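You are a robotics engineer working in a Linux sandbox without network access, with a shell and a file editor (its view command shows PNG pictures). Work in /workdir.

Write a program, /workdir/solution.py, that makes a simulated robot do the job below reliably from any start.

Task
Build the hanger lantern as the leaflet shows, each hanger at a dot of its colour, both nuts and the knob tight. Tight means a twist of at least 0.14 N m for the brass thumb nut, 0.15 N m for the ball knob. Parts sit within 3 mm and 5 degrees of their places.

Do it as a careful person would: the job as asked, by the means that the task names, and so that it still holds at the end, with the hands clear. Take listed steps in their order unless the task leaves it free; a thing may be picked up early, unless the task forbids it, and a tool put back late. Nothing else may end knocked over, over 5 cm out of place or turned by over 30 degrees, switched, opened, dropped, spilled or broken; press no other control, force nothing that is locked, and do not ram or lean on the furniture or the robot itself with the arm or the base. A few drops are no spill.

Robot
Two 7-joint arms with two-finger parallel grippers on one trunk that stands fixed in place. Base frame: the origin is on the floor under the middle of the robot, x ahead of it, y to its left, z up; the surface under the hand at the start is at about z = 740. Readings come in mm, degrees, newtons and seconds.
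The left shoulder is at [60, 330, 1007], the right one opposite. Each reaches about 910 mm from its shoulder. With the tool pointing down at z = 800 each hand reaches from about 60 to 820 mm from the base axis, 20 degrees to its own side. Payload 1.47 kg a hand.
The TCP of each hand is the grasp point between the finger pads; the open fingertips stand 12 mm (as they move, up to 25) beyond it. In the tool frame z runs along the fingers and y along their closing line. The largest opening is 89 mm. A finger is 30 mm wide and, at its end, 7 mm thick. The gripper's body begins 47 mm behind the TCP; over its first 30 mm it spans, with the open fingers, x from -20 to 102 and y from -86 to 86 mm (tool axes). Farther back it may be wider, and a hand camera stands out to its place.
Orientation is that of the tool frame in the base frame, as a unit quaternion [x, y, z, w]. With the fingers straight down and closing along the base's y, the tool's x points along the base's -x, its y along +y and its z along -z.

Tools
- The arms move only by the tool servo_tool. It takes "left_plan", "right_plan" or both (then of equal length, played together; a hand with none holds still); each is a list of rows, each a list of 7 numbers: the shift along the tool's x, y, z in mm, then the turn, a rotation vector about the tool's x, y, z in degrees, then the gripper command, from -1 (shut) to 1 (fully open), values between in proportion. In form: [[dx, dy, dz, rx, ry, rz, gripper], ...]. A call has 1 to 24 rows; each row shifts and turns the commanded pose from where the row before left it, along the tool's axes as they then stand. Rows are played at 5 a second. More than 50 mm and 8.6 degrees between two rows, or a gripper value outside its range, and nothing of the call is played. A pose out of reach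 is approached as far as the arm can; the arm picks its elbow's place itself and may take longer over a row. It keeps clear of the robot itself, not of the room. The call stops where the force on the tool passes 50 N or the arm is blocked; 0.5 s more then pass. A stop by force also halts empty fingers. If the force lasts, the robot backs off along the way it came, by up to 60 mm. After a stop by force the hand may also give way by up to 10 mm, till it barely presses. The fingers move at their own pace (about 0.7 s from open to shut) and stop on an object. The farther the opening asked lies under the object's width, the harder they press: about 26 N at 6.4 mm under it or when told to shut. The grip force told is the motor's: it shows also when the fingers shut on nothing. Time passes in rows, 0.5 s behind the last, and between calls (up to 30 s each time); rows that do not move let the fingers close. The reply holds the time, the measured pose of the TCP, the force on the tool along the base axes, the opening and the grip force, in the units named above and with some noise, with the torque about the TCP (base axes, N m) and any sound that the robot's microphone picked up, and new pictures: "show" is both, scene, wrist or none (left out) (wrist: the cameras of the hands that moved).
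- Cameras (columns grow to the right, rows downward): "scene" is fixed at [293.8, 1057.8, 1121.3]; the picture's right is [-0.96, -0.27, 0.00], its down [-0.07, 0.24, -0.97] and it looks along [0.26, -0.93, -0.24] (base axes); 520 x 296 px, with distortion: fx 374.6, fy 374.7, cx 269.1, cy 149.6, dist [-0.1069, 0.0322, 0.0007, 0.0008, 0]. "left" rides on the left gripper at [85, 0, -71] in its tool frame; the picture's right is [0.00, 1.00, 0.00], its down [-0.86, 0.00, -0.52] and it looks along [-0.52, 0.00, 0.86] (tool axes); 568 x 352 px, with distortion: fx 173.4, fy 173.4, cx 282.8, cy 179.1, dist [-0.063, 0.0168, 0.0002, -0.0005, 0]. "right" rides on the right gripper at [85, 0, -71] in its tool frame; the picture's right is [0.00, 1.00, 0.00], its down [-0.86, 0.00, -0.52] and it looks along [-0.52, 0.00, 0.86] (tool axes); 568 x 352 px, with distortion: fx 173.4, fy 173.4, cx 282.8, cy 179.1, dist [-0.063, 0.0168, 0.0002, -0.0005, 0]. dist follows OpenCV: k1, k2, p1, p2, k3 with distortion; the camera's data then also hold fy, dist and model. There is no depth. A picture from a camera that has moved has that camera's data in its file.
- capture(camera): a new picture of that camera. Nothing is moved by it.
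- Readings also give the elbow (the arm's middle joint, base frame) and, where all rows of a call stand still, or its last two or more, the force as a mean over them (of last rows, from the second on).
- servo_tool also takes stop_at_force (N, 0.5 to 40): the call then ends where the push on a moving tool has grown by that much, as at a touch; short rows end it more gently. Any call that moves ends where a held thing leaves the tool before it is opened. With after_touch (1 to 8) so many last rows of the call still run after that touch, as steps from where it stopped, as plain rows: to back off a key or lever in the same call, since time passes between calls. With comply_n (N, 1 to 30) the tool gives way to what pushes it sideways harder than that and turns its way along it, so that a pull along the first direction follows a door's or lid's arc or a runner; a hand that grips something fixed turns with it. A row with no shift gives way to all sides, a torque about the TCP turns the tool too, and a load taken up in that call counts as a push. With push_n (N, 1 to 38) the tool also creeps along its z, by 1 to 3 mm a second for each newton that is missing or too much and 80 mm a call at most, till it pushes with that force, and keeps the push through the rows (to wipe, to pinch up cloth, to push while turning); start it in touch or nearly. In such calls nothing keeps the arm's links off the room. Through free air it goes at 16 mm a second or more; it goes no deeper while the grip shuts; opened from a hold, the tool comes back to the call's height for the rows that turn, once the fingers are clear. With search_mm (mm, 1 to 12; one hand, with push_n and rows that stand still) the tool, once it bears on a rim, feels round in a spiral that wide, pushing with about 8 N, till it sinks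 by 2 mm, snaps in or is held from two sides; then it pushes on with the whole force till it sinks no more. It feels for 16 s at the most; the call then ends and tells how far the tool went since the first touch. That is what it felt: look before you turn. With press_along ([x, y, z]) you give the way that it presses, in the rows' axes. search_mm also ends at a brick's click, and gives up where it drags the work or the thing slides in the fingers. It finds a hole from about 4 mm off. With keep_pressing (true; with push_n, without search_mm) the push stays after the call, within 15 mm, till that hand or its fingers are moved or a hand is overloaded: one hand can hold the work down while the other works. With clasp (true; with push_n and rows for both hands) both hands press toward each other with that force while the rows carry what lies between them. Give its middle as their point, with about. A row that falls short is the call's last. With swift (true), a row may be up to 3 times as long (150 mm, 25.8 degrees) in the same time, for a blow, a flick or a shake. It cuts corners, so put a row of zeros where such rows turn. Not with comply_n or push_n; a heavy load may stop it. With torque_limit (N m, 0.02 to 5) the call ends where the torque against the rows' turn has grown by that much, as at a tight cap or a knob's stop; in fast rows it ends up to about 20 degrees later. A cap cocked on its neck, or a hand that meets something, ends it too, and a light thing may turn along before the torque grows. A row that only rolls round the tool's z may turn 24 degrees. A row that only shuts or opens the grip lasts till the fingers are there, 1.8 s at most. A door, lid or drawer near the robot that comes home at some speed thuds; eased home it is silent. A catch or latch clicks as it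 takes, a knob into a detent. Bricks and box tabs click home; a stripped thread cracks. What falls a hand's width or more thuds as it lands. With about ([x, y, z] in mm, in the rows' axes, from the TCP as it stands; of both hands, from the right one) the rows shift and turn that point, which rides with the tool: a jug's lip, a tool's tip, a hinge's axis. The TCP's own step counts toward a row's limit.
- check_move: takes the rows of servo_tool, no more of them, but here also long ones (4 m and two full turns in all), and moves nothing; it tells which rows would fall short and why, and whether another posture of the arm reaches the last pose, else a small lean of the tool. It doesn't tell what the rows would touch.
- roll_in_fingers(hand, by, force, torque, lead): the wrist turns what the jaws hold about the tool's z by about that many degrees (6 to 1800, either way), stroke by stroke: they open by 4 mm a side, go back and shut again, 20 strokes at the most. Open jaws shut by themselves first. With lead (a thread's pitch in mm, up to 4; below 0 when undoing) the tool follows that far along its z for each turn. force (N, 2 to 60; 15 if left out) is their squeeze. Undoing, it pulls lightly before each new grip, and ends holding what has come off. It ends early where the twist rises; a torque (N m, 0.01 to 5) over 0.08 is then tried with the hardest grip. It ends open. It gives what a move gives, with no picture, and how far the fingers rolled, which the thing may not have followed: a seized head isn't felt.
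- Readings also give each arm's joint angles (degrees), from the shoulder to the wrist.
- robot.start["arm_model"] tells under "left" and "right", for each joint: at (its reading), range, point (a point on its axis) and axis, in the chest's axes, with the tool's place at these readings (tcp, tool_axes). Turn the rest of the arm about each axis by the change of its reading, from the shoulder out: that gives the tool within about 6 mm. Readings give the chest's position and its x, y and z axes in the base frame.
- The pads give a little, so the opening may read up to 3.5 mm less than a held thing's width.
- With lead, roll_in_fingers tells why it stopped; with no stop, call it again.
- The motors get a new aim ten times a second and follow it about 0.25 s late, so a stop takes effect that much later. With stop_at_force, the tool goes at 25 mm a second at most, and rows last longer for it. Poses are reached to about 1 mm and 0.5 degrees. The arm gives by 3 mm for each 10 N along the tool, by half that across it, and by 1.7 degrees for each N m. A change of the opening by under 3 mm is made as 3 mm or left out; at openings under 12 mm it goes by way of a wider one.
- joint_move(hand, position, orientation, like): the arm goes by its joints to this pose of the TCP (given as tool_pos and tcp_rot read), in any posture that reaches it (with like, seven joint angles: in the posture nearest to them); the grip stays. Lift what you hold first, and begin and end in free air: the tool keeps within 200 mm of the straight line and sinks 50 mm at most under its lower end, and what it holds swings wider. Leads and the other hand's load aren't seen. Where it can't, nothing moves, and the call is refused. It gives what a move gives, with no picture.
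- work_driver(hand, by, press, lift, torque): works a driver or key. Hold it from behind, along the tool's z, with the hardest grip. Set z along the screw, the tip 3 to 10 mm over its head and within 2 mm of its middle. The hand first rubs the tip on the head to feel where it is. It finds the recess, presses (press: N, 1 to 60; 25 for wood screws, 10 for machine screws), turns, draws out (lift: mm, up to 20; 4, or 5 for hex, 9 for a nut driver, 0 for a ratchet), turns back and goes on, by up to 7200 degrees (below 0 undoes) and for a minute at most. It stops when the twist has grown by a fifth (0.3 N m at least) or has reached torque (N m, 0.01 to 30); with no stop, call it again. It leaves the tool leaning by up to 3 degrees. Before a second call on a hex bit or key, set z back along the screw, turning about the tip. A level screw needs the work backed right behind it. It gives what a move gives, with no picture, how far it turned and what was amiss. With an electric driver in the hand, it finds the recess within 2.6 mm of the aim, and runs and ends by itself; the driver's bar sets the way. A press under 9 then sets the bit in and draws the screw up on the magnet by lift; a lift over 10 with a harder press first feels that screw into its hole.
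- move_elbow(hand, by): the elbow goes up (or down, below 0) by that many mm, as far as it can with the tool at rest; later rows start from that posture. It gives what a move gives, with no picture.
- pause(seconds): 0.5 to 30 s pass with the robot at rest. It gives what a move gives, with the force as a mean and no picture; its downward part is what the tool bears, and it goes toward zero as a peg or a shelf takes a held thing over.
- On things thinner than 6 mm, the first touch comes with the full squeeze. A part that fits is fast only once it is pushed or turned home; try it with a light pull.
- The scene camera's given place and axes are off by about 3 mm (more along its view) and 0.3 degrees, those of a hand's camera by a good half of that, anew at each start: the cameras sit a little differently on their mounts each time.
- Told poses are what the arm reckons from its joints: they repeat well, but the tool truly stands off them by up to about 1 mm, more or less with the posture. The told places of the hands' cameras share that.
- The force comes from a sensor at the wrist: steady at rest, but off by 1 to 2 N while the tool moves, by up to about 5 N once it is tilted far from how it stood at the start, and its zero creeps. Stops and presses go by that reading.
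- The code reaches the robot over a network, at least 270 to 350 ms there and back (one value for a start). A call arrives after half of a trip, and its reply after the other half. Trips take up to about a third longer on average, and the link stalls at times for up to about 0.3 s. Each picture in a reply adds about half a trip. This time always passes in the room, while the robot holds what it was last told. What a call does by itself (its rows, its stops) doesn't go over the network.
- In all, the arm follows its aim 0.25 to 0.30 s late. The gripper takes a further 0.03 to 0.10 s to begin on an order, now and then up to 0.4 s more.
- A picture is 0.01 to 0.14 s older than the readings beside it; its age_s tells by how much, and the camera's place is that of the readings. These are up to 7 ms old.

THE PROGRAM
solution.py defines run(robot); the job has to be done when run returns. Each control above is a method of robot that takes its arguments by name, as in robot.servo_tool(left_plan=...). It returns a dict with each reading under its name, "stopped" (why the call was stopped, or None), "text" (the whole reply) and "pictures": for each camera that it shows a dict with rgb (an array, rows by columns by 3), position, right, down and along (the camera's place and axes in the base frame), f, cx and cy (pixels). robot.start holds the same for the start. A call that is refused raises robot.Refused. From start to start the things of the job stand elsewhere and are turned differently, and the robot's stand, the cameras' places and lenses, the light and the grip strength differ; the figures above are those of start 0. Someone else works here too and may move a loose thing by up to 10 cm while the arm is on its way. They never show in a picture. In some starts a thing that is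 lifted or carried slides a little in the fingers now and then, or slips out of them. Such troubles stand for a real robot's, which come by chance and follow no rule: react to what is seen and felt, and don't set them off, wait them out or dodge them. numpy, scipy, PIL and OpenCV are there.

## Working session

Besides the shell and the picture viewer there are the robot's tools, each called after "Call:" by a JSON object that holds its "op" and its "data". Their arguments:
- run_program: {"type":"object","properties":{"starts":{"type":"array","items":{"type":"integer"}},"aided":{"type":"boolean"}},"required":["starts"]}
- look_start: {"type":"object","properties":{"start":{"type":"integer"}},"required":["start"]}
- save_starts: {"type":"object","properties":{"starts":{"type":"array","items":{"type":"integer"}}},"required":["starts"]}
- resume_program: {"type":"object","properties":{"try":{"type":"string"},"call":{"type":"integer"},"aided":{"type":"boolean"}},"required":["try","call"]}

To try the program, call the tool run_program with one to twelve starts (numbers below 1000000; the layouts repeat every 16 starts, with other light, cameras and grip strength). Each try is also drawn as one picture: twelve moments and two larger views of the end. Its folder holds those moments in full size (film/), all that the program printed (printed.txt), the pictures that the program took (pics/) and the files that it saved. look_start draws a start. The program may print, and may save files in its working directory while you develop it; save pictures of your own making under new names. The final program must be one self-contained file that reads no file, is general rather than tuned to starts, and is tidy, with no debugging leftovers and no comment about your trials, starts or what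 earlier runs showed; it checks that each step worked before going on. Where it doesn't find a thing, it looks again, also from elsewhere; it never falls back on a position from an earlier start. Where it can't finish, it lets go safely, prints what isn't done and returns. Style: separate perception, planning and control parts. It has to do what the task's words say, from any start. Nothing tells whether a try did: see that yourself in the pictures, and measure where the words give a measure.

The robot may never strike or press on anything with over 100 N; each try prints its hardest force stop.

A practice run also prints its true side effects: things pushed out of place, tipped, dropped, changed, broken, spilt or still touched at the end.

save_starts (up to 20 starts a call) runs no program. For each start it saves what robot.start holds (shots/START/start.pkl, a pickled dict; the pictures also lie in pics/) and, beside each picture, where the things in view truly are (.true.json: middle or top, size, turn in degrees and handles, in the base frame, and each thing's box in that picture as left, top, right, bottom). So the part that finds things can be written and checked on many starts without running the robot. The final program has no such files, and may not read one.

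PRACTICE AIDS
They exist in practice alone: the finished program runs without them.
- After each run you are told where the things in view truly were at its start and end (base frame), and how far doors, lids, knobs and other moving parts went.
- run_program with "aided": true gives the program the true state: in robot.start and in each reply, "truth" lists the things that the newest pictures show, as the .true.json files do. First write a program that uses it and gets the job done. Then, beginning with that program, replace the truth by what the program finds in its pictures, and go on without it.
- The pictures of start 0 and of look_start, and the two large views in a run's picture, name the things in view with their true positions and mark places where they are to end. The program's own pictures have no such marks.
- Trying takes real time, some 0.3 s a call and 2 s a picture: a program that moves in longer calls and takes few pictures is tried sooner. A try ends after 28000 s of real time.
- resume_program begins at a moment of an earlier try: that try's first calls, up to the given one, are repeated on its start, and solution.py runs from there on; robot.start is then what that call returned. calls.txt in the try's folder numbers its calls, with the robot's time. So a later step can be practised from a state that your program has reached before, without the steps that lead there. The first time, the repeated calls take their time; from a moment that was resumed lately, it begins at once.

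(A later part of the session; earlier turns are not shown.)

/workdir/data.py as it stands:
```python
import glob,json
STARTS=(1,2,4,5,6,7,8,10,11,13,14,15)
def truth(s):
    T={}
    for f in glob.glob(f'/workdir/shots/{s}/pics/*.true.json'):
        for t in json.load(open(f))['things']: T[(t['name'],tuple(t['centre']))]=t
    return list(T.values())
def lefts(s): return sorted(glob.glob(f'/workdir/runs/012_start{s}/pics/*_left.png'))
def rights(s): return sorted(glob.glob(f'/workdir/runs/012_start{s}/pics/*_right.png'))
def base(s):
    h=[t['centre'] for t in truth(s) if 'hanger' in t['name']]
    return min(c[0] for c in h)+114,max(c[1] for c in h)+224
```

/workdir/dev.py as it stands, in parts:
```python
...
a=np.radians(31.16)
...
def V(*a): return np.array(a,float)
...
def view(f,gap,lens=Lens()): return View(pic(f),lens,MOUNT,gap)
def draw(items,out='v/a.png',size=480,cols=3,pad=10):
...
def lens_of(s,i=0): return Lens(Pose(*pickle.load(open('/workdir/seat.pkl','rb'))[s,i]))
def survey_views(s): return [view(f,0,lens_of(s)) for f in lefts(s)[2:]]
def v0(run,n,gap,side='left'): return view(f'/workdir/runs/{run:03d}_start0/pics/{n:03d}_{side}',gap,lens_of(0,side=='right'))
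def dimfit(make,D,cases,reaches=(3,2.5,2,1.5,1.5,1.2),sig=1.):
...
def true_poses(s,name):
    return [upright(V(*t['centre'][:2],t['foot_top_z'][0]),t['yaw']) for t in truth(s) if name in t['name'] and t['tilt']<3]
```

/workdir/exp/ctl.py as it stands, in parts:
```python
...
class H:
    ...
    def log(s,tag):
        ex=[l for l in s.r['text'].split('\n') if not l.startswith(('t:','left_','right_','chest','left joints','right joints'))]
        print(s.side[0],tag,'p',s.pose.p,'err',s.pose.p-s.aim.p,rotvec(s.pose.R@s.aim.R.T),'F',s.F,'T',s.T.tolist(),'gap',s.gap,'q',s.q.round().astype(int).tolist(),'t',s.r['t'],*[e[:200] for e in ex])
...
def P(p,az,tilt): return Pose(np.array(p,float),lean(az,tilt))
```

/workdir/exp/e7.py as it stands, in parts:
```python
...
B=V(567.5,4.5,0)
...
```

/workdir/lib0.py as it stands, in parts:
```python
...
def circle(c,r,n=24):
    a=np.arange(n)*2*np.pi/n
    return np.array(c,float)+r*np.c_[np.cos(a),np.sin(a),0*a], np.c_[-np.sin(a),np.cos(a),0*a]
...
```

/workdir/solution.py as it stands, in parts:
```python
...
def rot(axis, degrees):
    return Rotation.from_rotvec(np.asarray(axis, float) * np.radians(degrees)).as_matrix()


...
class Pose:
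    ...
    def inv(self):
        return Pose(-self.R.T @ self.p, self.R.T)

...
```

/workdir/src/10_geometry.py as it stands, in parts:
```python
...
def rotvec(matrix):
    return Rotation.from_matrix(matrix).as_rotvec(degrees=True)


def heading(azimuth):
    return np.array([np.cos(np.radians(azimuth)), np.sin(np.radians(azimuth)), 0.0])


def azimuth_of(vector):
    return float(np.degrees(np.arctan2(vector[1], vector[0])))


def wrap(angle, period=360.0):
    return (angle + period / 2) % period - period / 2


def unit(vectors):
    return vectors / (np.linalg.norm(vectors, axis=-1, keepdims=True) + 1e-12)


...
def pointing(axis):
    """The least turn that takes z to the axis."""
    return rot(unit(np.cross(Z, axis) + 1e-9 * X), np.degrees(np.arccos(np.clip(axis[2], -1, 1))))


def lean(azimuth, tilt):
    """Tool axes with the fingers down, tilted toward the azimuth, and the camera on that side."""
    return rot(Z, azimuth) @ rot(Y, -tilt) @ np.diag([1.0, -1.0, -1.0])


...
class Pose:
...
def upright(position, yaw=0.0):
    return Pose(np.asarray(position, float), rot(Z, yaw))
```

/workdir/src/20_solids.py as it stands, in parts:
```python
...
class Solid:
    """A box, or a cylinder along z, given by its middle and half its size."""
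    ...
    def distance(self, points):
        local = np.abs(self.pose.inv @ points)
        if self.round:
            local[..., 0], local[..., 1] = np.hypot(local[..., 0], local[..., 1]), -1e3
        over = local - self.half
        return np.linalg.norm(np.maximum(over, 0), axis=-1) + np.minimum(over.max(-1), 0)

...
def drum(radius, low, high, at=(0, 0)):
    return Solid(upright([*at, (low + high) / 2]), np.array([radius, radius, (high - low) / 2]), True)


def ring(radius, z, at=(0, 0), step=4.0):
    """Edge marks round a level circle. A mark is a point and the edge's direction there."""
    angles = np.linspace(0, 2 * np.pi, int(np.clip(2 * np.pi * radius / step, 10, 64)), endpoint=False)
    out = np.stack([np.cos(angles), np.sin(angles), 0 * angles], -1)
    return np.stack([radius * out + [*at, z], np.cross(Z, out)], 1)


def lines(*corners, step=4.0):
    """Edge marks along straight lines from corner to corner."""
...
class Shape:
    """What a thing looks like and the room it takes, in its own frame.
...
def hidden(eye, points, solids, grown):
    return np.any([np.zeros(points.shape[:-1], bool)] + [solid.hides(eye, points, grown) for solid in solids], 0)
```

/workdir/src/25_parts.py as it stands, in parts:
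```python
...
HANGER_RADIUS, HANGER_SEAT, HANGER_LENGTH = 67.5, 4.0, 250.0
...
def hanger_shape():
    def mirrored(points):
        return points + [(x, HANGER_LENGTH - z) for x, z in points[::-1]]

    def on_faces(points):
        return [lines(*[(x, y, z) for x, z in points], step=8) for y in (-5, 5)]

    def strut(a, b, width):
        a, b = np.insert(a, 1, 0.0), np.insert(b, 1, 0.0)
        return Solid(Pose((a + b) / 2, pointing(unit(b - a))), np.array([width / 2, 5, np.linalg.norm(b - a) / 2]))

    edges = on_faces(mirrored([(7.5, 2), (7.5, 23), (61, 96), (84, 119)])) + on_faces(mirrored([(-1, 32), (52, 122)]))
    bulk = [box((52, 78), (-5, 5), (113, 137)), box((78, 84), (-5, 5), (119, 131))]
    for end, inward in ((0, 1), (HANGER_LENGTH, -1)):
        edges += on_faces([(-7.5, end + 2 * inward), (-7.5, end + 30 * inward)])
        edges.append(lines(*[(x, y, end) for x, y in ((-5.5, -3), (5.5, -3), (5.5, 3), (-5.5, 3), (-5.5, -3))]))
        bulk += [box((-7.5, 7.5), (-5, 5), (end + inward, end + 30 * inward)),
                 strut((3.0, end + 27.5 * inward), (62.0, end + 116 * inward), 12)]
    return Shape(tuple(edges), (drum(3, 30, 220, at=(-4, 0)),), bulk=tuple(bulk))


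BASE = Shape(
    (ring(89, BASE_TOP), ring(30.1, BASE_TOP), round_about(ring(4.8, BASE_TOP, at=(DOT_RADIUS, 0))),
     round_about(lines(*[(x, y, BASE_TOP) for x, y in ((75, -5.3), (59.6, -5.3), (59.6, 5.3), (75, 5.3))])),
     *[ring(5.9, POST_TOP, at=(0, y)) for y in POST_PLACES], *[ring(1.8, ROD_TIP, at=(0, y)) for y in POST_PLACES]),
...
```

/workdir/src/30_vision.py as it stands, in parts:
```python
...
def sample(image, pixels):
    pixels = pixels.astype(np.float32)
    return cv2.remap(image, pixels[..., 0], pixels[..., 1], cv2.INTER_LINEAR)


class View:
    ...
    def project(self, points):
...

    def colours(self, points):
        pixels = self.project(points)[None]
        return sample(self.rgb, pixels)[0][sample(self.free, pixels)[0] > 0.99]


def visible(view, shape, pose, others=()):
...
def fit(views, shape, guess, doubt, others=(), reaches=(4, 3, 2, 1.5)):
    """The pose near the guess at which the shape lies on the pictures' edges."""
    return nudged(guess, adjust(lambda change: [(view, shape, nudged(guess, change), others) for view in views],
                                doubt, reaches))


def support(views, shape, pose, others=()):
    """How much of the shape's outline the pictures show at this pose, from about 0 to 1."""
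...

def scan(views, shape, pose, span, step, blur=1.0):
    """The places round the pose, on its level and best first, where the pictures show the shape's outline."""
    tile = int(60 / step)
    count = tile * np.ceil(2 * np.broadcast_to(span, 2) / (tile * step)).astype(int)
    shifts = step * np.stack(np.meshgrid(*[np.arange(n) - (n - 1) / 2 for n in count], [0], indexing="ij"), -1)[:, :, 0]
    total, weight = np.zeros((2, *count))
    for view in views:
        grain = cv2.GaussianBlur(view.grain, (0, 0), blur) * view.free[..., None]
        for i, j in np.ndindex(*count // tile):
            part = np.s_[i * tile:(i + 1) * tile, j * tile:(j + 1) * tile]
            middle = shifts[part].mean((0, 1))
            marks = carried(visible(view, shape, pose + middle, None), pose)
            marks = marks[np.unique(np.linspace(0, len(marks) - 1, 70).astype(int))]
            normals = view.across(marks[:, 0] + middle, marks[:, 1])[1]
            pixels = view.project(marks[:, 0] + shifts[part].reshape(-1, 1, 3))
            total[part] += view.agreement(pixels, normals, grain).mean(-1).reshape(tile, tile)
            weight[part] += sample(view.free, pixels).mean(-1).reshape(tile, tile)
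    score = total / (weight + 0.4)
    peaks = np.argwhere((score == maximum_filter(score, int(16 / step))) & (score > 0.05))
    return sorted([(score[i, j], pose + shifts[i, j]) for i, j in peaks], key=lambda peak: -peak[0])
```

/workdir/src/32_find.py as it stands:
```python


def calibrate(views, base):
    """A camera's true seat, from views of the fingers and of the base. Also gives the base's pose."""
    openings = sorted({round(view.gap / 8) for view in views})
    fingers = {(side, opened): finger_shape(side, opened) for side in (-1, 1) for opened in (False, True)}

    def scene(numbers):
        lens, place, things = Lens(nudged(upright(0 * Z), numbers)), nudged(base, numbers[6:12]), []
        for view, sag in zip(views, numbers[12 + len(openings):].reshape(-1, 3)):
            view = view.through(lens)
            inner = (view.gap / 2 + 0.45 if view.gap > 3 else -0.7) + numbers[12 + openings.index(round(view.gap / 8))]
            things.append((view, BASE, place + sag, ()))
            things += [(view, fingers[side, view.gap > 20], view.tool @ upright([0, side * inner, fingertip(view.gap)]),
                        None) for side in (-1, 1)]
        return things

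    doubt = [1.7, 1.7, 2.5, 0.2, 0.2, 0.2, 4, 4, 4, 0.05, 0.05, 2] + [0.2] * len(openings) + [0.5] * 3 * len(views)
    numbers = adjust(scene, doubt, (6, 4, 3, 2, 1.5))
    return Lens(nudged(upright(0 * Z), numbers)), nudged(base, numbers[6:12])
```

View /workdir/v/a.png

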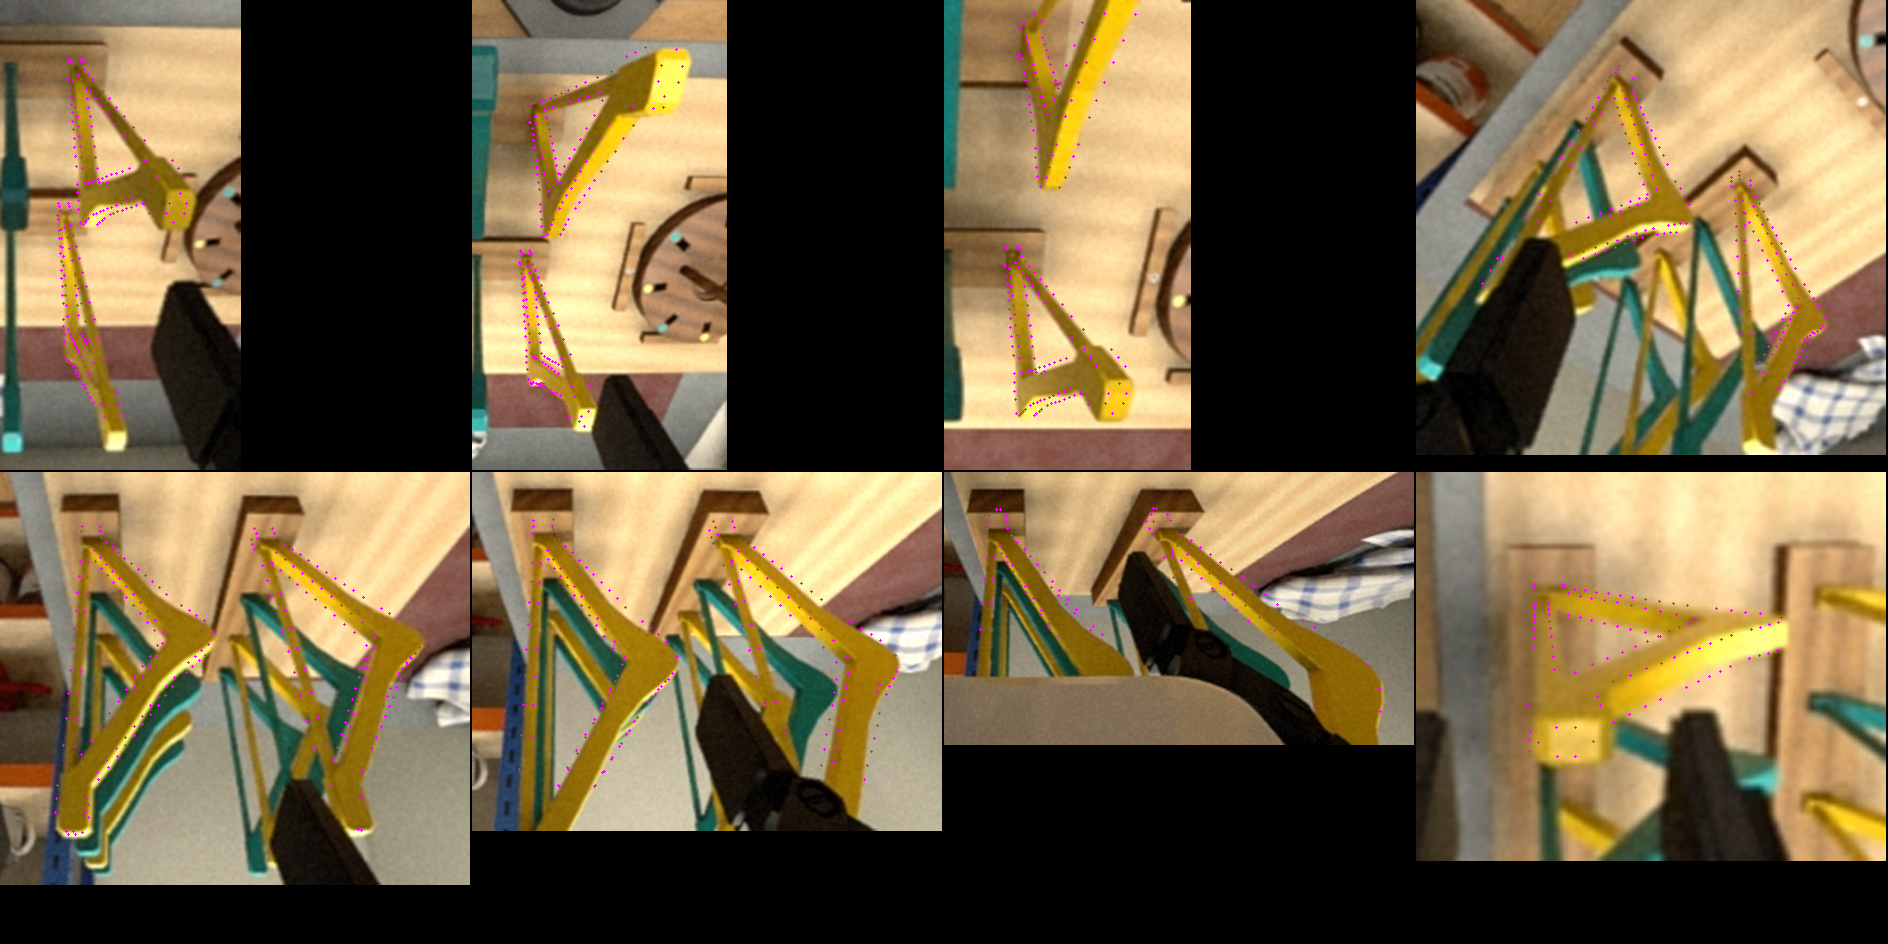

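```bash
cd /workdir && cat > t5.py <<'E'
from dev import *
ims=[]
def rect(v,P,y=5,k=4):
    xs,zs=np.meshgrid(np.arange(-20,100,1/k),np.arange(260,-10,-1/k))
    im=np.ascontiguousarray(sample(v.rgb,v.project(P@np.stack([xs,0*xs+y,zs],-1)))[...,::-1].astype(np.uint8))
    for x in range(-10,100,10):
        for z in range(0,260,10): cv2.circle(im,((x+20)*k,(260-z)*k),2 if x%50==0 and z%50==0 else 1,(255,0,0) if x%50==0 or z%50==0 else (0,0,0),-1)
    return im
H=lambda x,y:Pose(V(x,y,751.5),rot(Y,1))
ims.append(rect(v0(4,68,88.7,'right'),H(552.5,-220)))
ims.append(rect(v0(4,71,88.7,'right'),H(412.5,-220)))
Rr=lean(90,20);G=Pose(V(0,0,234)-25*Rr[:,2],Rr)
v=v0(13,131,16,'right');ims.append(rect(v,v.tool@G.inv))
s=10;b=base(s);v=view(rights(s)[3],0,lens_of(s,1));ims.append(rect(v,H(b[0]+26-40.5,b[1]-224)))
cv2.imwrite('v/a.png',np.hstack(ims))
E
python t5.py && echo ok
```

```text
ok
```

View /workdir/v/a.png

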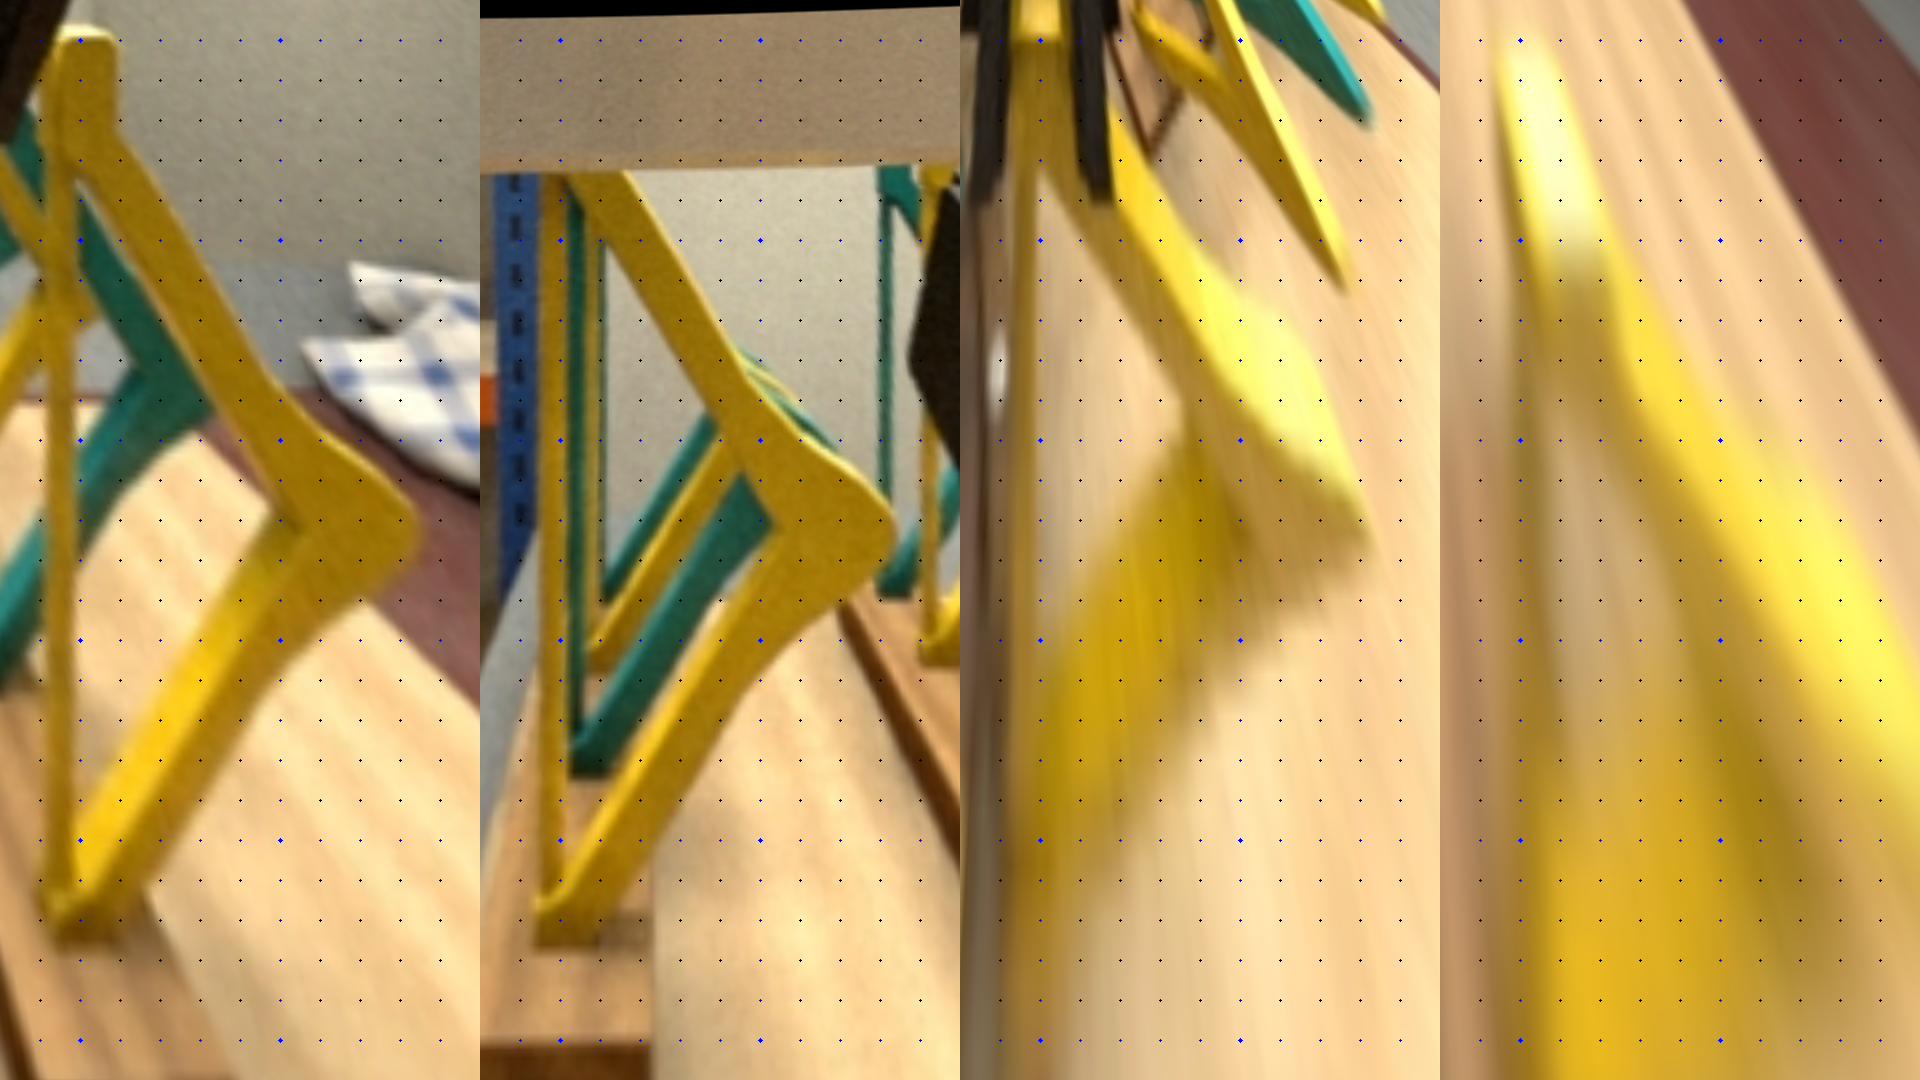

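```bash
cd /workdir && cat > t5.py <<'E'
from dev import *
def make(d):
    t,w,L=d['t'],d['w'],250
    mir=lambda P:P+[(x,L-z) for x,z in P[::-1]]
    faces=lambda P,step=8.1:[lines(*[(x,y,z) for x,z in P],step=step) for y in(-t,t)]
    def strut(a,b,width):
        a,b=np.insert(a,1,0.),np.insert(b,1,0.)
        return Solid(Pose((a+b)/2,pointing(unit(b-a))),np.array([width/2,4.9,np.linalg.norm(b-a)/2]))
    e=faces(mir([(w,2),(w,d['z0']),(d['x1'],87.5),(58,d['z2']),(73.5,d['z3']),(d['x4'],119.5),(d['x5'],124.9)]))+faces(mir([(d['i0'],35),(d['i1'],124.9)]))
    bulk=[box((52,73),(-5,5),(112,138)),box((73,82),(-5,5),(120,130))]
    for end,i in((0,1),(L,-1)):
        e+=faces([(-w,end+2*i),(-w,end+31*i)])
        e.append(lines(*[(x*d['ex'],y*d['ey'],end+i*d['ez']) for x,y in((-1,-1),(1,-1),(1,1),(-1,1),(-1,-1))],step=2.1))
        bulk+=[box((-7.5,7.5),(-5,5),(end+i,end+32*i)),strut((4.5,end+29*i),(57.,end+120*i),9.5)]
    return Shape(tuple(e),(drum(d['br'],32,218,at=(d['bx'],0)),),bulk=tuple(bulk))
D=dict(t=5,w=7.5,z0=24,x1=44,z2=103.5,z3=112,x4=81,x5=83,i0=2,i1=52,ex=6.5,ey=4,ez=0,br=3.1,bx=-3.6)
S0=make(D);cs=[]
H=lambda x,y:Pose(V(x,y,752.5),rot(Y,.7))
for s in (0,)+STARTS:
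    b=base(s);vs=[v0(4,n,88.7,'right') for n in(57,59,62,66,68,71,73)]+[v0(13,124,36,'right')] if s==0 else [view(f,g,lens_of(s,1)) for f,g in zip(rights(s),(88.7,0,0,0,28))]
    P=[H(b[0]+dx-39,b[1]-224-55*k) for dx in(-114,26) for k in range(4)]
    racks=[box((b[0]+dx-59,b[0]+dx-19),(b[1]-420,b[1]-190),(749,777)) for dx in(-114,26)]
    for i in((0,4) if s==0 else (0,4,5) if s<6 else(4,)):
        oth=racks+[x.at(p) for j,p in enumerate(P) if j!=i for x in S0.solids]
        cs.append([vs,fit(vs,S0,P[i],[2,2,1,.5,.5,1],oth),[1,1,1,.5,.5,1],oth])
Rr=lean(90,20);G=Pose(V(0,0,234)-25*Rr[:,2],Rr)
for n in(128,130,131,132):
    v=v0(13,n,16,'right');cs.append([[v],fit([v],S0,v.tool@G.inv,[2,3,1,1,1,1]),[1,1,1,.5,.5,1],()])
S,P=dimfit(make,D,cs,reaches=(3,2.5,2,1.5,1.2))
for c,p in list(zip(cs,P))[::2]+list(zip(cs,P))[-4:]: print(p.p if len(c[0])>1 else (c[0][0].tool@G.inv).inv@p.p,rotvec(p.R) if len(c[0])>1 else rotvec(((c[0][0].tool@G.inv).inv@p).R),round(support(c[0],S,p,c[3]),2))
draw([(cs[0][0][5],[(S,P[0],cs[0][3])]),(cs[0][0][7],[(S,P[0],cs[0][3])]),(cs[-1][0][0],[(S,P[-1],())]),(cs[-3][0][0],[(S,P[-3],())])],size=470,cols=4)
E
time python t5.py
```

```text
{'t': (4.79, 0.01), 'w': (7.76, 0.06), 'z0': (23.77, 0.21), 'x1': (46.19, 0.1), 'z2': (100.87, 0.21), 'z3': (112.07, 0.24), 'x4': (81.05, 0.29), 'x5': (82.78, 0.22), 'i0': (-0.35, 0.11), 'i1': (53.96, 0.12), 'ex': (6.2, 0.04), 'ey': (4.57, 0.02), 'ez': (0.48, 0.1), 'br': (3.3, 0.02), 'bx': (-4.52, 0.06)} res 0.19
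[ 414.47 -219.9   752.99] [-0.07  1.04 -0.06] 0.8
[ 362.1  -220.13  753.8 ] [0.07 1.33 0.04] 0.74
[ 503.09 -274.67  753.27] [ 0.08  0.87 -0.05] 0.8
[ 603.39 -169.14  751.43] [ 0.23  1.3  -0.32] 0.81
[ 512.85 -120.05  753.52] [ 0.17  1.33 -0.05] 0.7
[ 654.19 -174.7   752.78] [ 0.26  0.62 -0.22] 0.78
[ 553.36 -168.94  752.08] [ 0.21  1.12 -0.45] 0.77
[ 653.24 -268.58  752.32] [ 0.18  1.15 -0.24] 0.74
[ 553.79 -118.06  751.89] [ 0.37  0.99 -0.58] 0.8
[ 653.29 -119.92  754.09] [-0.04  1.29 -0.09] 0.8
[ 552.63 -119.42  753.33] [ 0.15  1.39 -0.09] 0.74
[ 1.94 -0.51  0.55] [-0.13 -0.18  0.36] 0.65
[-0.77  0.84  1.29] [ 0.19  0.46 -0.38] 0.72
[ 1.94 -0.51  0.55] [-0.13 -0.18  0.36] 0.65
[-0.29  0.65  1.18] [ 0.16  0.33 -0.23] 0.76
[-0.77  0.84  1.29] [ 0.19  0.46 -0.38] 0.72
[ 2.31 -0.19  0.86] [-0.08 -0.28  0.28] 0.67
real	0m17.933s
user	0m17.472s
sys	0m0.411s
```

View /workdir/v/a.png

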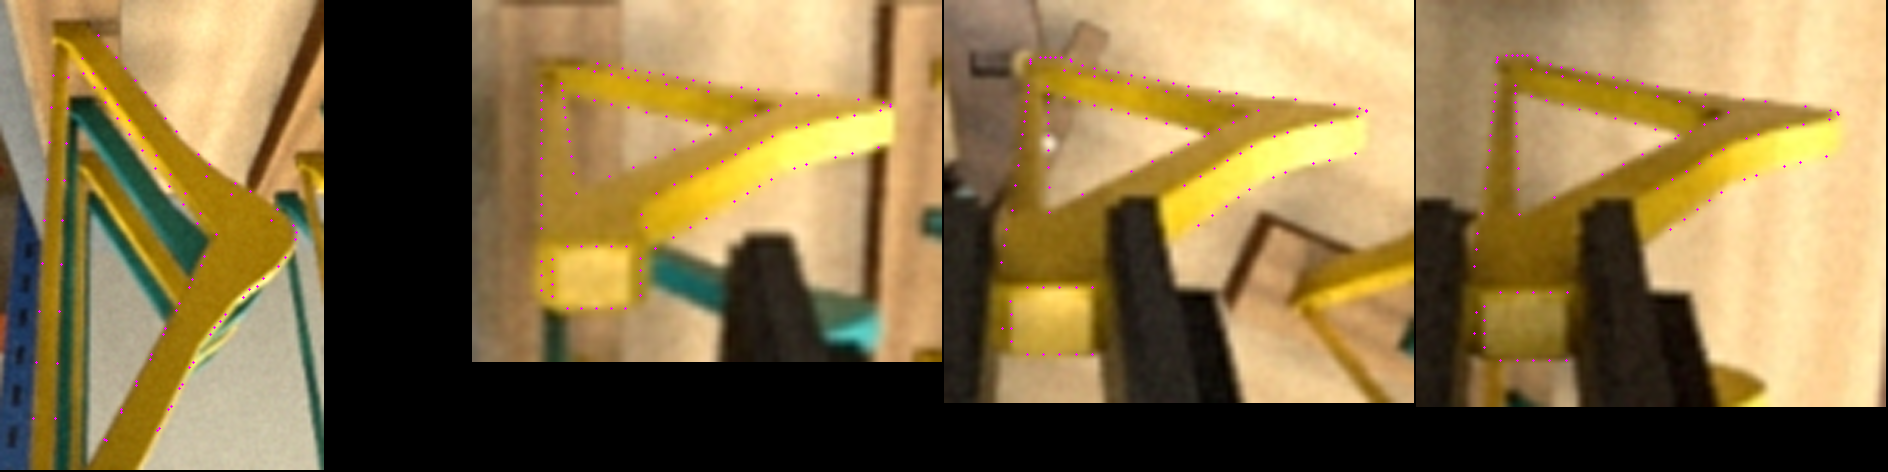

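```bash
cd /workdir && python - <<'E'
s=open('src/25_parts.py').read()
a=s.index('    def on_faces');b=s.index('BASE = Shape')
s=s[:a]+'''    def on_faces(points):
        return [lines(*[(x, y, z) for x, z in points], step=8) for y in (-4.8, 4.8)]

    def strut(a, b):
        a, b = np.insert(a, 1, 0.0), np.insert(b, 1, 0.0)
        return Solid(Pose((a + b) / 2, pointing(unit(b - a))), np.array([5, 4.8, np.linalg.norm(b - a) / 2]))

    edges = on_faces(mirrored([(7.7, 2), (7.7, 24), (46.2, 87.5), (58, 101), (73.5, 112), (81, 119.5), (82.8, 124.9)]))
    edges += on_faces(mirrored([(-0.3, 35), (54, 124.9)]))
    bulk = [box((54, 73), (-4.8, 4.8), (112, 138)), box((73, 82.5), (-4.8, 4.8), (120, 130))]
    for end, inward in ((0, 1), (HANGER_LENGTH, -1)):
        edges += on_faces([(-7.7, end + 2 * inward), (-7.7, end + 31 * inward)])
        edges.append(lines(*[(6.2 * x, 4.6 * y, end + 0.5 * inward)
                             for x, y in ((-1, -1), (1, -1), (1, 1), (-1, 1), (-1, -1))], step=2))
        bulk += [box((-7.7, 7.7), (-4.8, 4.8), (end + inward, end + 32 * inward)),
                 strut((3.8, end + 29 * inward), (59.0, end + 120 * inward))]
    return Shape(tuple(edges), (drum(3.3, 32, 218, at=(-4.5, 0)),), bulk=tuple(bulk))


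'''+s[b:]
open('src/25_parts.py','w').write(s)
E
cat > t6.py <<'E'
from dev import *
from collections import defaultdict
R=defaultdict(list)
def chroma(c): c=np.asarray(c)+8;return np.stack([np.log(c[...,0]/c[...,1]),np.log(c[...,2]/c[...,1]),c[...,1]/100],-1)
for s in STARTS:
    vs=survey_views(s);b=upright(V(*base(s),749))
    for name,pts in (('bead',ring(6,15)),('nut',ring(6,12)),('candle',ring(12,94)),('sleeve',ring(20,100)),('lid',ring(45,14)),('disc',ring(35,8))):
        for p in true_poses(s,name):
            c=[chroma(np.median(v.colours(p@pts[:,0]),0)) for v in vs if len(v.colours(p@pts[:,0]))>5];R[name].append(np.median(c,0));R[name+' views']+=c
    for name,pts in (('board',lines((-60,-120,0),(60,-120,0))),('base',ring(50,28)),('ydot',ring(2,28,at=82*heading(22.5)[:2])),('tdot',ring(2,28,at=82*heading(67.5)[:2]))):
        c=[chroma(np.median(v.colours(b@pts[:,0]),0)) for v in vs if len(v.colours(b@pts[:,0]))>5];R[name].append(np.median(c,0))
for k,v in R.items(): print(k,np.min(v,0),np.median(v,0),np.max(v,0))
for s in (5,8,6,11,13,4): print(s,[(t['name'][-5:],t['centre'],t['yaw'],t['tilt'],t['foot_top_z']) for t in truth(s) if t['tilt']>2 or t['foot_top_z'][0]<748])
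# jig and rails
s=8;vs=survey_views(s);b=V(*base(s),0);ims=[]
for z,v in ((767,vs[3]),(757,vs[1])):
    ys,xs=np.meshgrid(np.arange(480,-200,-.75),np.arange(330,-260,-.75))
    im=np.ascontiguousarray(sample(v.rgb,v.project(b+np.stack([xs,ys,0*xs+z],-1)))[...,::-1].astype(np.uint8))
    for x in range(-250,330,50):
        for y in range(-200,480,50): cv2.circle(im,(int((480-y)/.75),int((330-x)/.75)),3 if x%200==0 and y%200==0 else 1,(255,0,0),-1)
    ims.append(im)
cv2.imwrite('v/a.png',np.hstack(ims))
E
python t6.py
```

```text
bead [ 0.19 -0.39  1.3 ] [ 0.25 -0.35  1.43] [ 0.27 -0.27  1.81]
bead views [ 0.01 -0.61  0.81] [ 0.24 -0.35  1.47] [ 0.32 -0.06  2.45]
nut [ 0.   -0.76  2.01] [ 0.08 -0.51  2.4 ] [ 0.18 -0.36  2.63]
nut views [ 0.   -1.29  0.78] [ 0.04 -0.55  2.45] [ 0.28 -0.03  2.63]
candle [-0.02 -0.1   2.47] [ 0.   -0.05  2.59] [ 0.02 -0.    2.63]
candle views [-0.02 -0.11  2.41] [ 0.   -0.04  2.62] [0.03 0.01 2.63]
sleeve [-0.01 -0.12  1.26] [ 0.04 -0.1   1.37] [ 0.07 -0.07  1.63]
sleeve views [-0.03 -0.15  1.17] [ 0.02 -0.09  1.4 ] [ 0.08 -0.03  1.82]
lid [ 0.01 -0.11  1.66] [ 0.05 -0.08  1.78] [ 0.06 -0.05  2.13]
lid views [-0.02 -0.13  1.29] [ 0.04 -0.08  1.76] [0.07 0.01 2.63]
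disc [ 0.13 -0.31  1.52] [ 0.17 -0.28  1.63] [ 0.18 -0.26  1.79]
disc views [ 0.12 -0.36  0.9 ] [ 0.17 -0.28  1.61] [ 0.19 -0.24  2.11]
board [ 0.12 -0.32  1.61] [ 0.17 -0.3   1.74] [ 0.21 -0.26  2.08]
base [ 0.2  -0.27  1.18] [ 0.25 -0.24  1.26] [ 0.27 -0.21  1.56]
ydot [ 0.   -0.58  2.41] [ 0.03 -0.52  2.53] [ 0.05 -0.39  2.62]
tdot [-0.54 -0.08  1.8 ] [-0.42 -0.04  1.93] [-0.29 -0.01  2.38]
5 [(' bead', [359.0, 284.0, 750.0], 91.0, 90, [738.0, 763.0]), (' disc', [421.0, 444.0, 789.0], 155.0, 9, [741.0, 838.0])]
8 [(' bead', [359.0, 284.0, 750.0], -89.0, 90, [736.0, 765.0])]
6 [(' bead', [852.0, 120.0, 750.0], -94.0, 90, [738.0, 763.0])]
11 [(' disc', [519.0, 494.0, 789.0], -39.0, 9, [739.0, 839.0])]
13 [(' disc', [535.0, 543.0, 789.0], 117.0, 13, [734.0, 844.0])]
4 []
```

View /workdir/v/a.png

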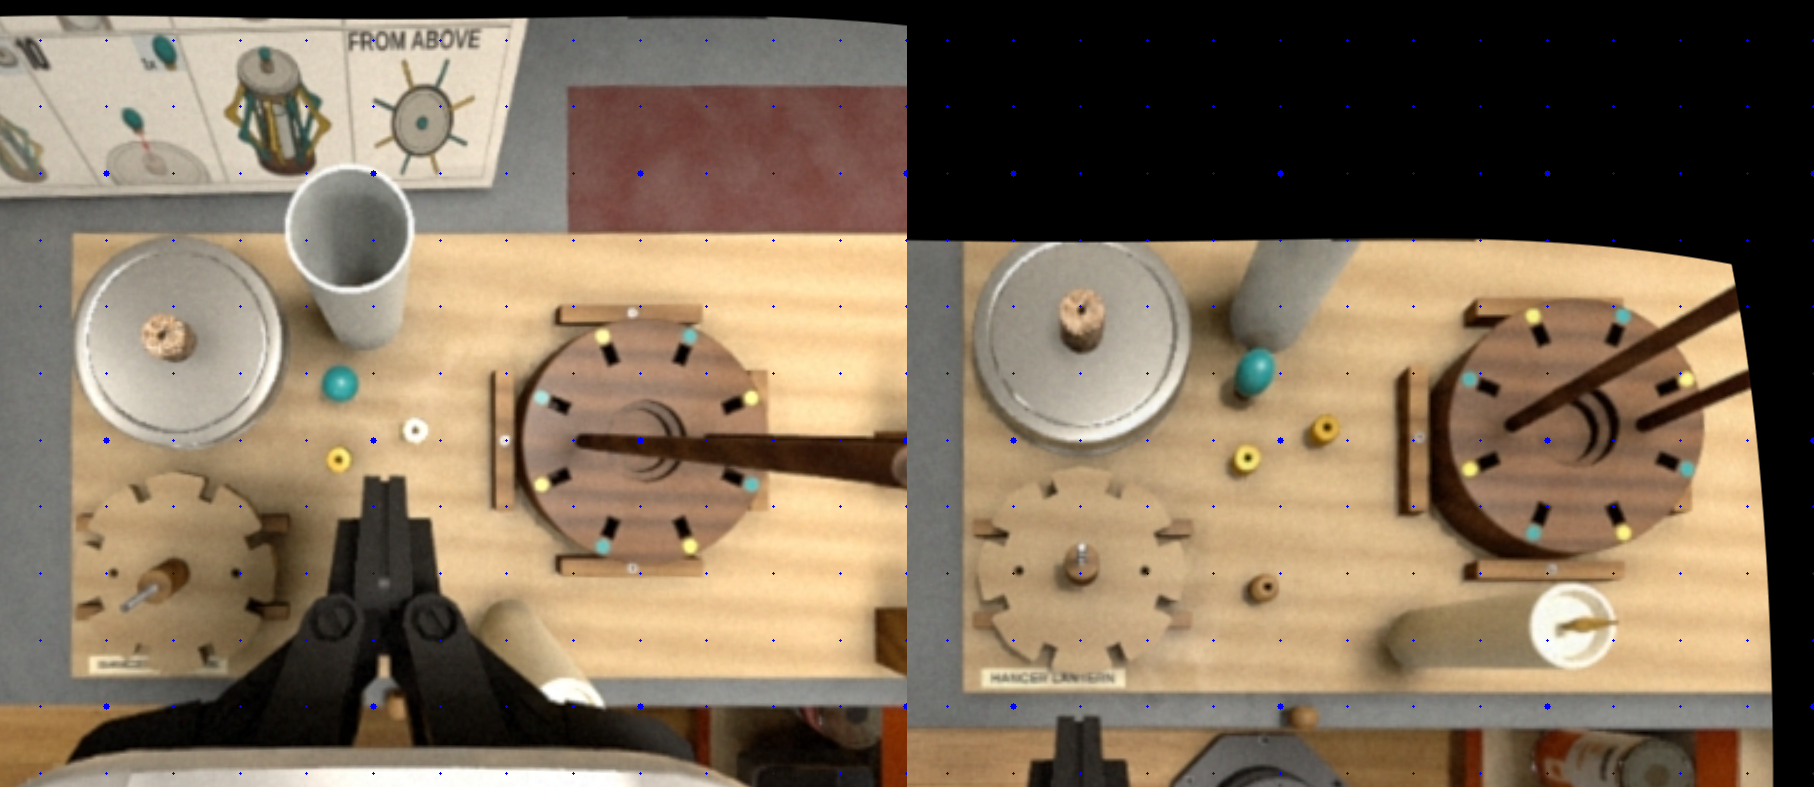

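```bash
cd /workdir && cat > src/27_kinds.py <<'E'


@dataclass(frozen=True, eq=False)
class Look:
    """How a kind of part is told in pictures."""

    shape: Shape
    paint: str
    spots: np.ndarray                     # points of the part that show its paint
    lies: tuple = (upright(0 * Z),)       # the ways it may rest, over the board's level
    sketch: Shape = None                  # an outline that all these have in common, on the first one's level
    doubt: tuple = (3, 3, 3, 0.01, 0.01, 0.01)


def lying(azimuth, height, middle):
    """A part on its side, with the point that far along its axis at the height."""
    axes = pointing(heading(azimuth))
    return Pose(height * Z - axes @ (middle * Z), axes)


TABLE_LEVEL = -9.0
BASE_LOOK = Look(BASE, "wood", ring(45, BASE_TOP)[:, 0], tuple(upright(0 * Z, yaw) for yaw in range(0, 180, 5)),
                 Shape((ring(89, BASE_TOP), ring(30.1, BASE_TOP))), (3, 3, 3, 0.01, 0.01, 3))
CANDLE_LOOK = Look(CANDLE, "pale", ring(14, 94)[:, 0])
SLEEVE_LOOK = Look(SLEEVE, "pale", ring(27, 130)[:, 0])
BEAD_LOOK = Look(BEAD, "wood", ring(6, 12)[:, 0],
                 tuple(pose + level * Z for level in (0, TABLE_LEVEL)
                       for pose in (upright(0 * Z), *[lying(azimuth, 10.5, 8) for azimuth in range(0, 180, 20)])),
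                 Shape(balls=((10.5, 5, (-20, 20)),)))
NUT_LOOK = Look(NUT, "brass", ring(6.5, 11)[:, 0])
DISC_LOOK = Look(DISC, "wood", ring(35, DISC_TOP)[:, 0],
                 tuple(Pose(7 * Z, slope @ rot(Z, yaw)) for yaw in (0, 11, 22, 34)
                       for slope in (np.eye(3), *[rot(heading(azimuth), 11) for azimuth in range(0, 360, 60)])),
                 Shape((ring(75, DISC_TOP, step=9), ring(12, HUB_TOP), ring(12, DISC_TOP)), DISC.posts),
                 (3, 3, 5, 5, 5, 6))
LID_LOOK = Look(LID, "pale", ring(45, 14)[:, 0], doubt=(3, 3, 3, 2, 2, 0.01))
KNOB_LOOK = Look(KNOB, "teal", ring(6, 24)[:, 0])
E
cat >> src/32_find.py <<'E'


PAINTS = {"wood": ((0.17, -0.29), (0.25, -0.35), (0.33, -0.6), (0.25, -0.22)), "pale": ((0.02, -0.08),),
          "yellow": ((0.0, -0.33), (0.04, -0.55), (0.15, -0.85), (0.3, -1.3)), "teal": ((-0.35, -0.04), (-1.2, 0.0))}


def paint_share(views, points, paint, others=()):
    """The share of the points that show the paint. Brass is yellow, or white where it glares."""
    colours = np.concatenate([view.colours(points[~hidden(view.pose.p, points, others, 1)]) for view in views]) + 8
    tints = np.log(colours[:, [0, 2]] / colours[:, [1]])
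    distances = [np.linalg.norm(tints[:, None] - samples, axis=-1).min(1) for samples in PAINTS.values()]
    names = np.array(list(PAINTS))[np.argmin(distances, 0)]
    shown = (names == "yellow") | (colours.min(1) > 235) if paint == "brass" else names == paint
    return shown.sum() / (len(shown) + 1)


def likeness(views, look, pose, others=()):
    """How surely the pictures show the part at this pose, from 0 to 1."""
    painted = paint_share(views, pose @ look.spots, look.paint, others)
    return support(views, look.shape, pose, others) * min(1.0, 2 * painted)


def settle(views, look, place, others=()):
    """The part's pose near a place on the board's level, in the way of resting that fits best."""
    guess = look.lies[0] + place
    if len(look.lies) > 1:
        tries = [scan(views, look.shape, lie + place, 14, 2, 0.7, tile=14) for lie in look.lies]
        guess = max([(0, guess)] + [found[0] for found in tries if found], key=lambda peak: peak[0])[1]
    return fit(views, look.shape, guess, look.doubt, others)


def search(views, look, middle, span, count=1, others=()):
    """Up to so many poses of the part in an area round the middle, the surest first."""
    level = look.lies[0].p
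    peaks = scan(views, look.sketch or look.shape, upright(middle + level), span, 3, 1.2)
    found = []
    for _, peak in peaks[:60]:
        heart = peak @ look.spots.mean(0)
        taken = [*others, *[solid.at(pose) for _, pose in found for solid in look.shape.solids]]
        if (all(solid.distance(heart) > 4 for solid in taken)
                and paint_share(views, peak @ look.spots, look.paint, others) > 0.3):
            pose = settle(views, look, peak.p - level, others)
            found.append((likeness(views, look, pose, others), pose))
        if len(found) > count + 2 or sum(score > CERTAIN for score, _ in found) >= count:
            break
    return sorted([pair for pair in found if pair[0] > LIKELY], key=lambda pair: -pair[0])[:count]


def with_holes(views, disc):
    """The disc's pose turned so that its holes are where the pictures show them."""
    turned = [disc @ upright(0 * Z, yaw) for yaw in (0, 45, 90, 135)]
    return max(turned, key=lambda pose: support(views, DISC_HOLES, pose))
E
python - <<'E'
s=open('/workdir/src/30_vision.py').read()
s=s.replace('''def scan(views, shape, pose, span, step, blur=1.0):''','''def scan(views, shape, pose, span, step, blur, tile=24):''').replace("    tile = int(60 / step)\n","")
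s=s.replace('''    def colours(self, points):
        pixels = self.project(points)[None]
''','''    def colours(self, points):
        if not len(points):
            return np.zeros((0, 3))
        pixels = self.project(points)[None]
''')
open('/workdir/src/30_vision.py','w').write(s)
s=open('/workdir/src/32_find.py').read()
s=s.replace('PAINTS = {','LIKELY, CERTAIN = 0.1, 0.95\nPAINTS = {')
open('/workdir/src/32_find.py','w').write(s)
E
cat > t7.py <<'E'
from dev import *
for s in eval(sys.argv[1]):
    vs=survey_views(s);t=time.time();line=''
    (sc,B),=search(vs[3:],BASE_LOOK,V(590,50,749),(180,180));line+=f'base {sc:.2f} {B.p-V(*base(s),749)} {B.yaw:.1f} {time.time()-t:.1f}s';oth=[x.at(B) for x in BASE.solids]
    for name,look,n in (('sleeve',SLEEVE_LOOK,1),('candle',CANDLE_LOOK,1),('lid',LID_LOOK,1),('disc',DISC_LOOK,1),('knob',KNOB_LOOK,1),('nut',NUT_LOOK,2),('bead',BEAD_LOOK,2)):
        t=time.time();f=search(vs,look,V(*base(s),749.5)+[-10,250,0],(250,320),n+1,oth);line+=f'\n  {name} {time.time()-t:.1f}s'
        T=[np.array(x['centre']) for x in truth(s) if name in x['name']]
        for i,(sc,p) in enumerate(f):
            c=p@V(0,0,{'sleeve':67.5,'candle':50,'lid':17,'disc':33,'knob':16,'nut':6,'bead':8}[name])
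            e=min((c-x for x in T),key=np.linalg.norm) if T else c-B.p
            line+=f' | {sc:.2f} {e.round(1)}'+(f' tilt {p.tilt:.0f} az {azimuth_of(p.R[:,2]):.0f}' if p.tilt>2 else '')
            if i<n: oth=oth+[x.at(p) for x in look.shape.solids]
        if name=='disc': line+=f" yaw {wrap(with_holes(vs,f[0][1]).yaw+90-[x['yaw'] for x in truth(s) if 'disc' in x['name']][0],180):.1f}"
    print(s,line)
E
time python t7.py "(5,6,13)"
```

```text
5 base 0.82 [-0.19  1.6   0.13] -0.0 1.1s
  sleeve 1.6s | 0.78 [-0.5  0.  -0. ] | 0.42 [86.8 89.2 -2.7]
  candle 1.6s | 0.68 [-0.5  0.2 -0.6] | 0.36 [355.7 118.6  -0.6]
  lid 2.4s | 0.74 [ 1.1  0.7 -0.8] | 0.21 [169.8  -1.9   1.5] tilt 3 az -47
  disc 4.2s | 0.81 [-0.3  0.4  0.8] tilt 9 az 180 | 0.13 [ 175.4 -189.4    0.7] tilt 10 az 146 yaw 0.5
  knob 1.0s | 0.84 [ 32.1 199.4  15.7]
  nut 1.6s | 0.73 [-0.3  0.7  0.4] | 0.67 [-0.5  0.2 -0.5] | 0.12 [311.9  73.7   2. ]
  bead 3.3s | 0.61 [-0.2 -0.3 -3.7] tilt 90 az -0 | 0.47 [-2.1 -4.6 -9.4] tilt 90 az 0 | 0.46 [ 79.6 -57.5   0.4] tilt 90 az 140
6 base 0.82 [0.02 1.48 0.07] 0.1 1.4s
  sleeve 1.8s | 0.80 [ 0.1  0.3 -0.2] | 0.33 [115.7 181.3   1.5]
  candle 1.6s | 0.75 [-0.2  0.1 -0.7] | 0.42 [397.8  16.9  -0.2]
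  lid 2.1s | 0.74 [ 0.5  1.1 -0.8] | 0.19 [171.6  67.9  -3. ]
  disc 4.7s | 0.72 [-0.5  0.3  0.6] | 0.14 [ 150.7 -162.5   -3.4] tilt 14 az -133 yaw -0.1
  knob 0.8s | 0.84 [ 31.7 200.2  16.2]
  nut 1.7s | 0.74 [-0.5  0.6  0.2] | 0.73 [-0.5  0.2 -0.7] | 0.12 [-165.7  -61.7    0.2]
  bead 4.2s | 0.77 [-0.2  0.4  0.5] | 0.46 [ 64.2 -55.8  -1.5] tilt 90 az -0 | 0.39 [-2.1  2.2 -0.8] tilt 90 az 100
13 base 0.83 [ 0.08  2.33 -0.15] 0.1 1.1s
  sleeve 1.7s | 0.81 [-0.2  0.7 -0.3] | 0.27 [  92.  -245.3    1. ]
  candle 1.7s | 0.77 [-0.5  0.4 -1.5] | 0.25 [382.  -13.3   2.8]
  lid 2.7s | 0.75 [ 0.2  1.4 -1. ] | 0.20 [ 168.9 -220.     0.1] tilt 4 az -95
  disc 5.1s | 0.79 [-0.8  0.   0.4] tilt 13 az 90 | 0.15 [ 161.9 -236.    -0.7] tilt 11 az 145 yaw -1.0
  knob 0.8s | 0.86 [ 31.5 199.5  15.4]
  nut 1.3s | 0.75 [-0.2  1.2 -0.6] | 0.70 [-0.7  0.9 -0.5]
  bead 2.6s | 0.83 [-0.7  0.8 -0.6] | 0.78 [-0.6  0.8 -0.4] | 0.46 [ -60.2 -120.1   -3.8] tilt 90 az -0
real	0m53.353s
user	0m44.752s
sys	0m0.194s
```

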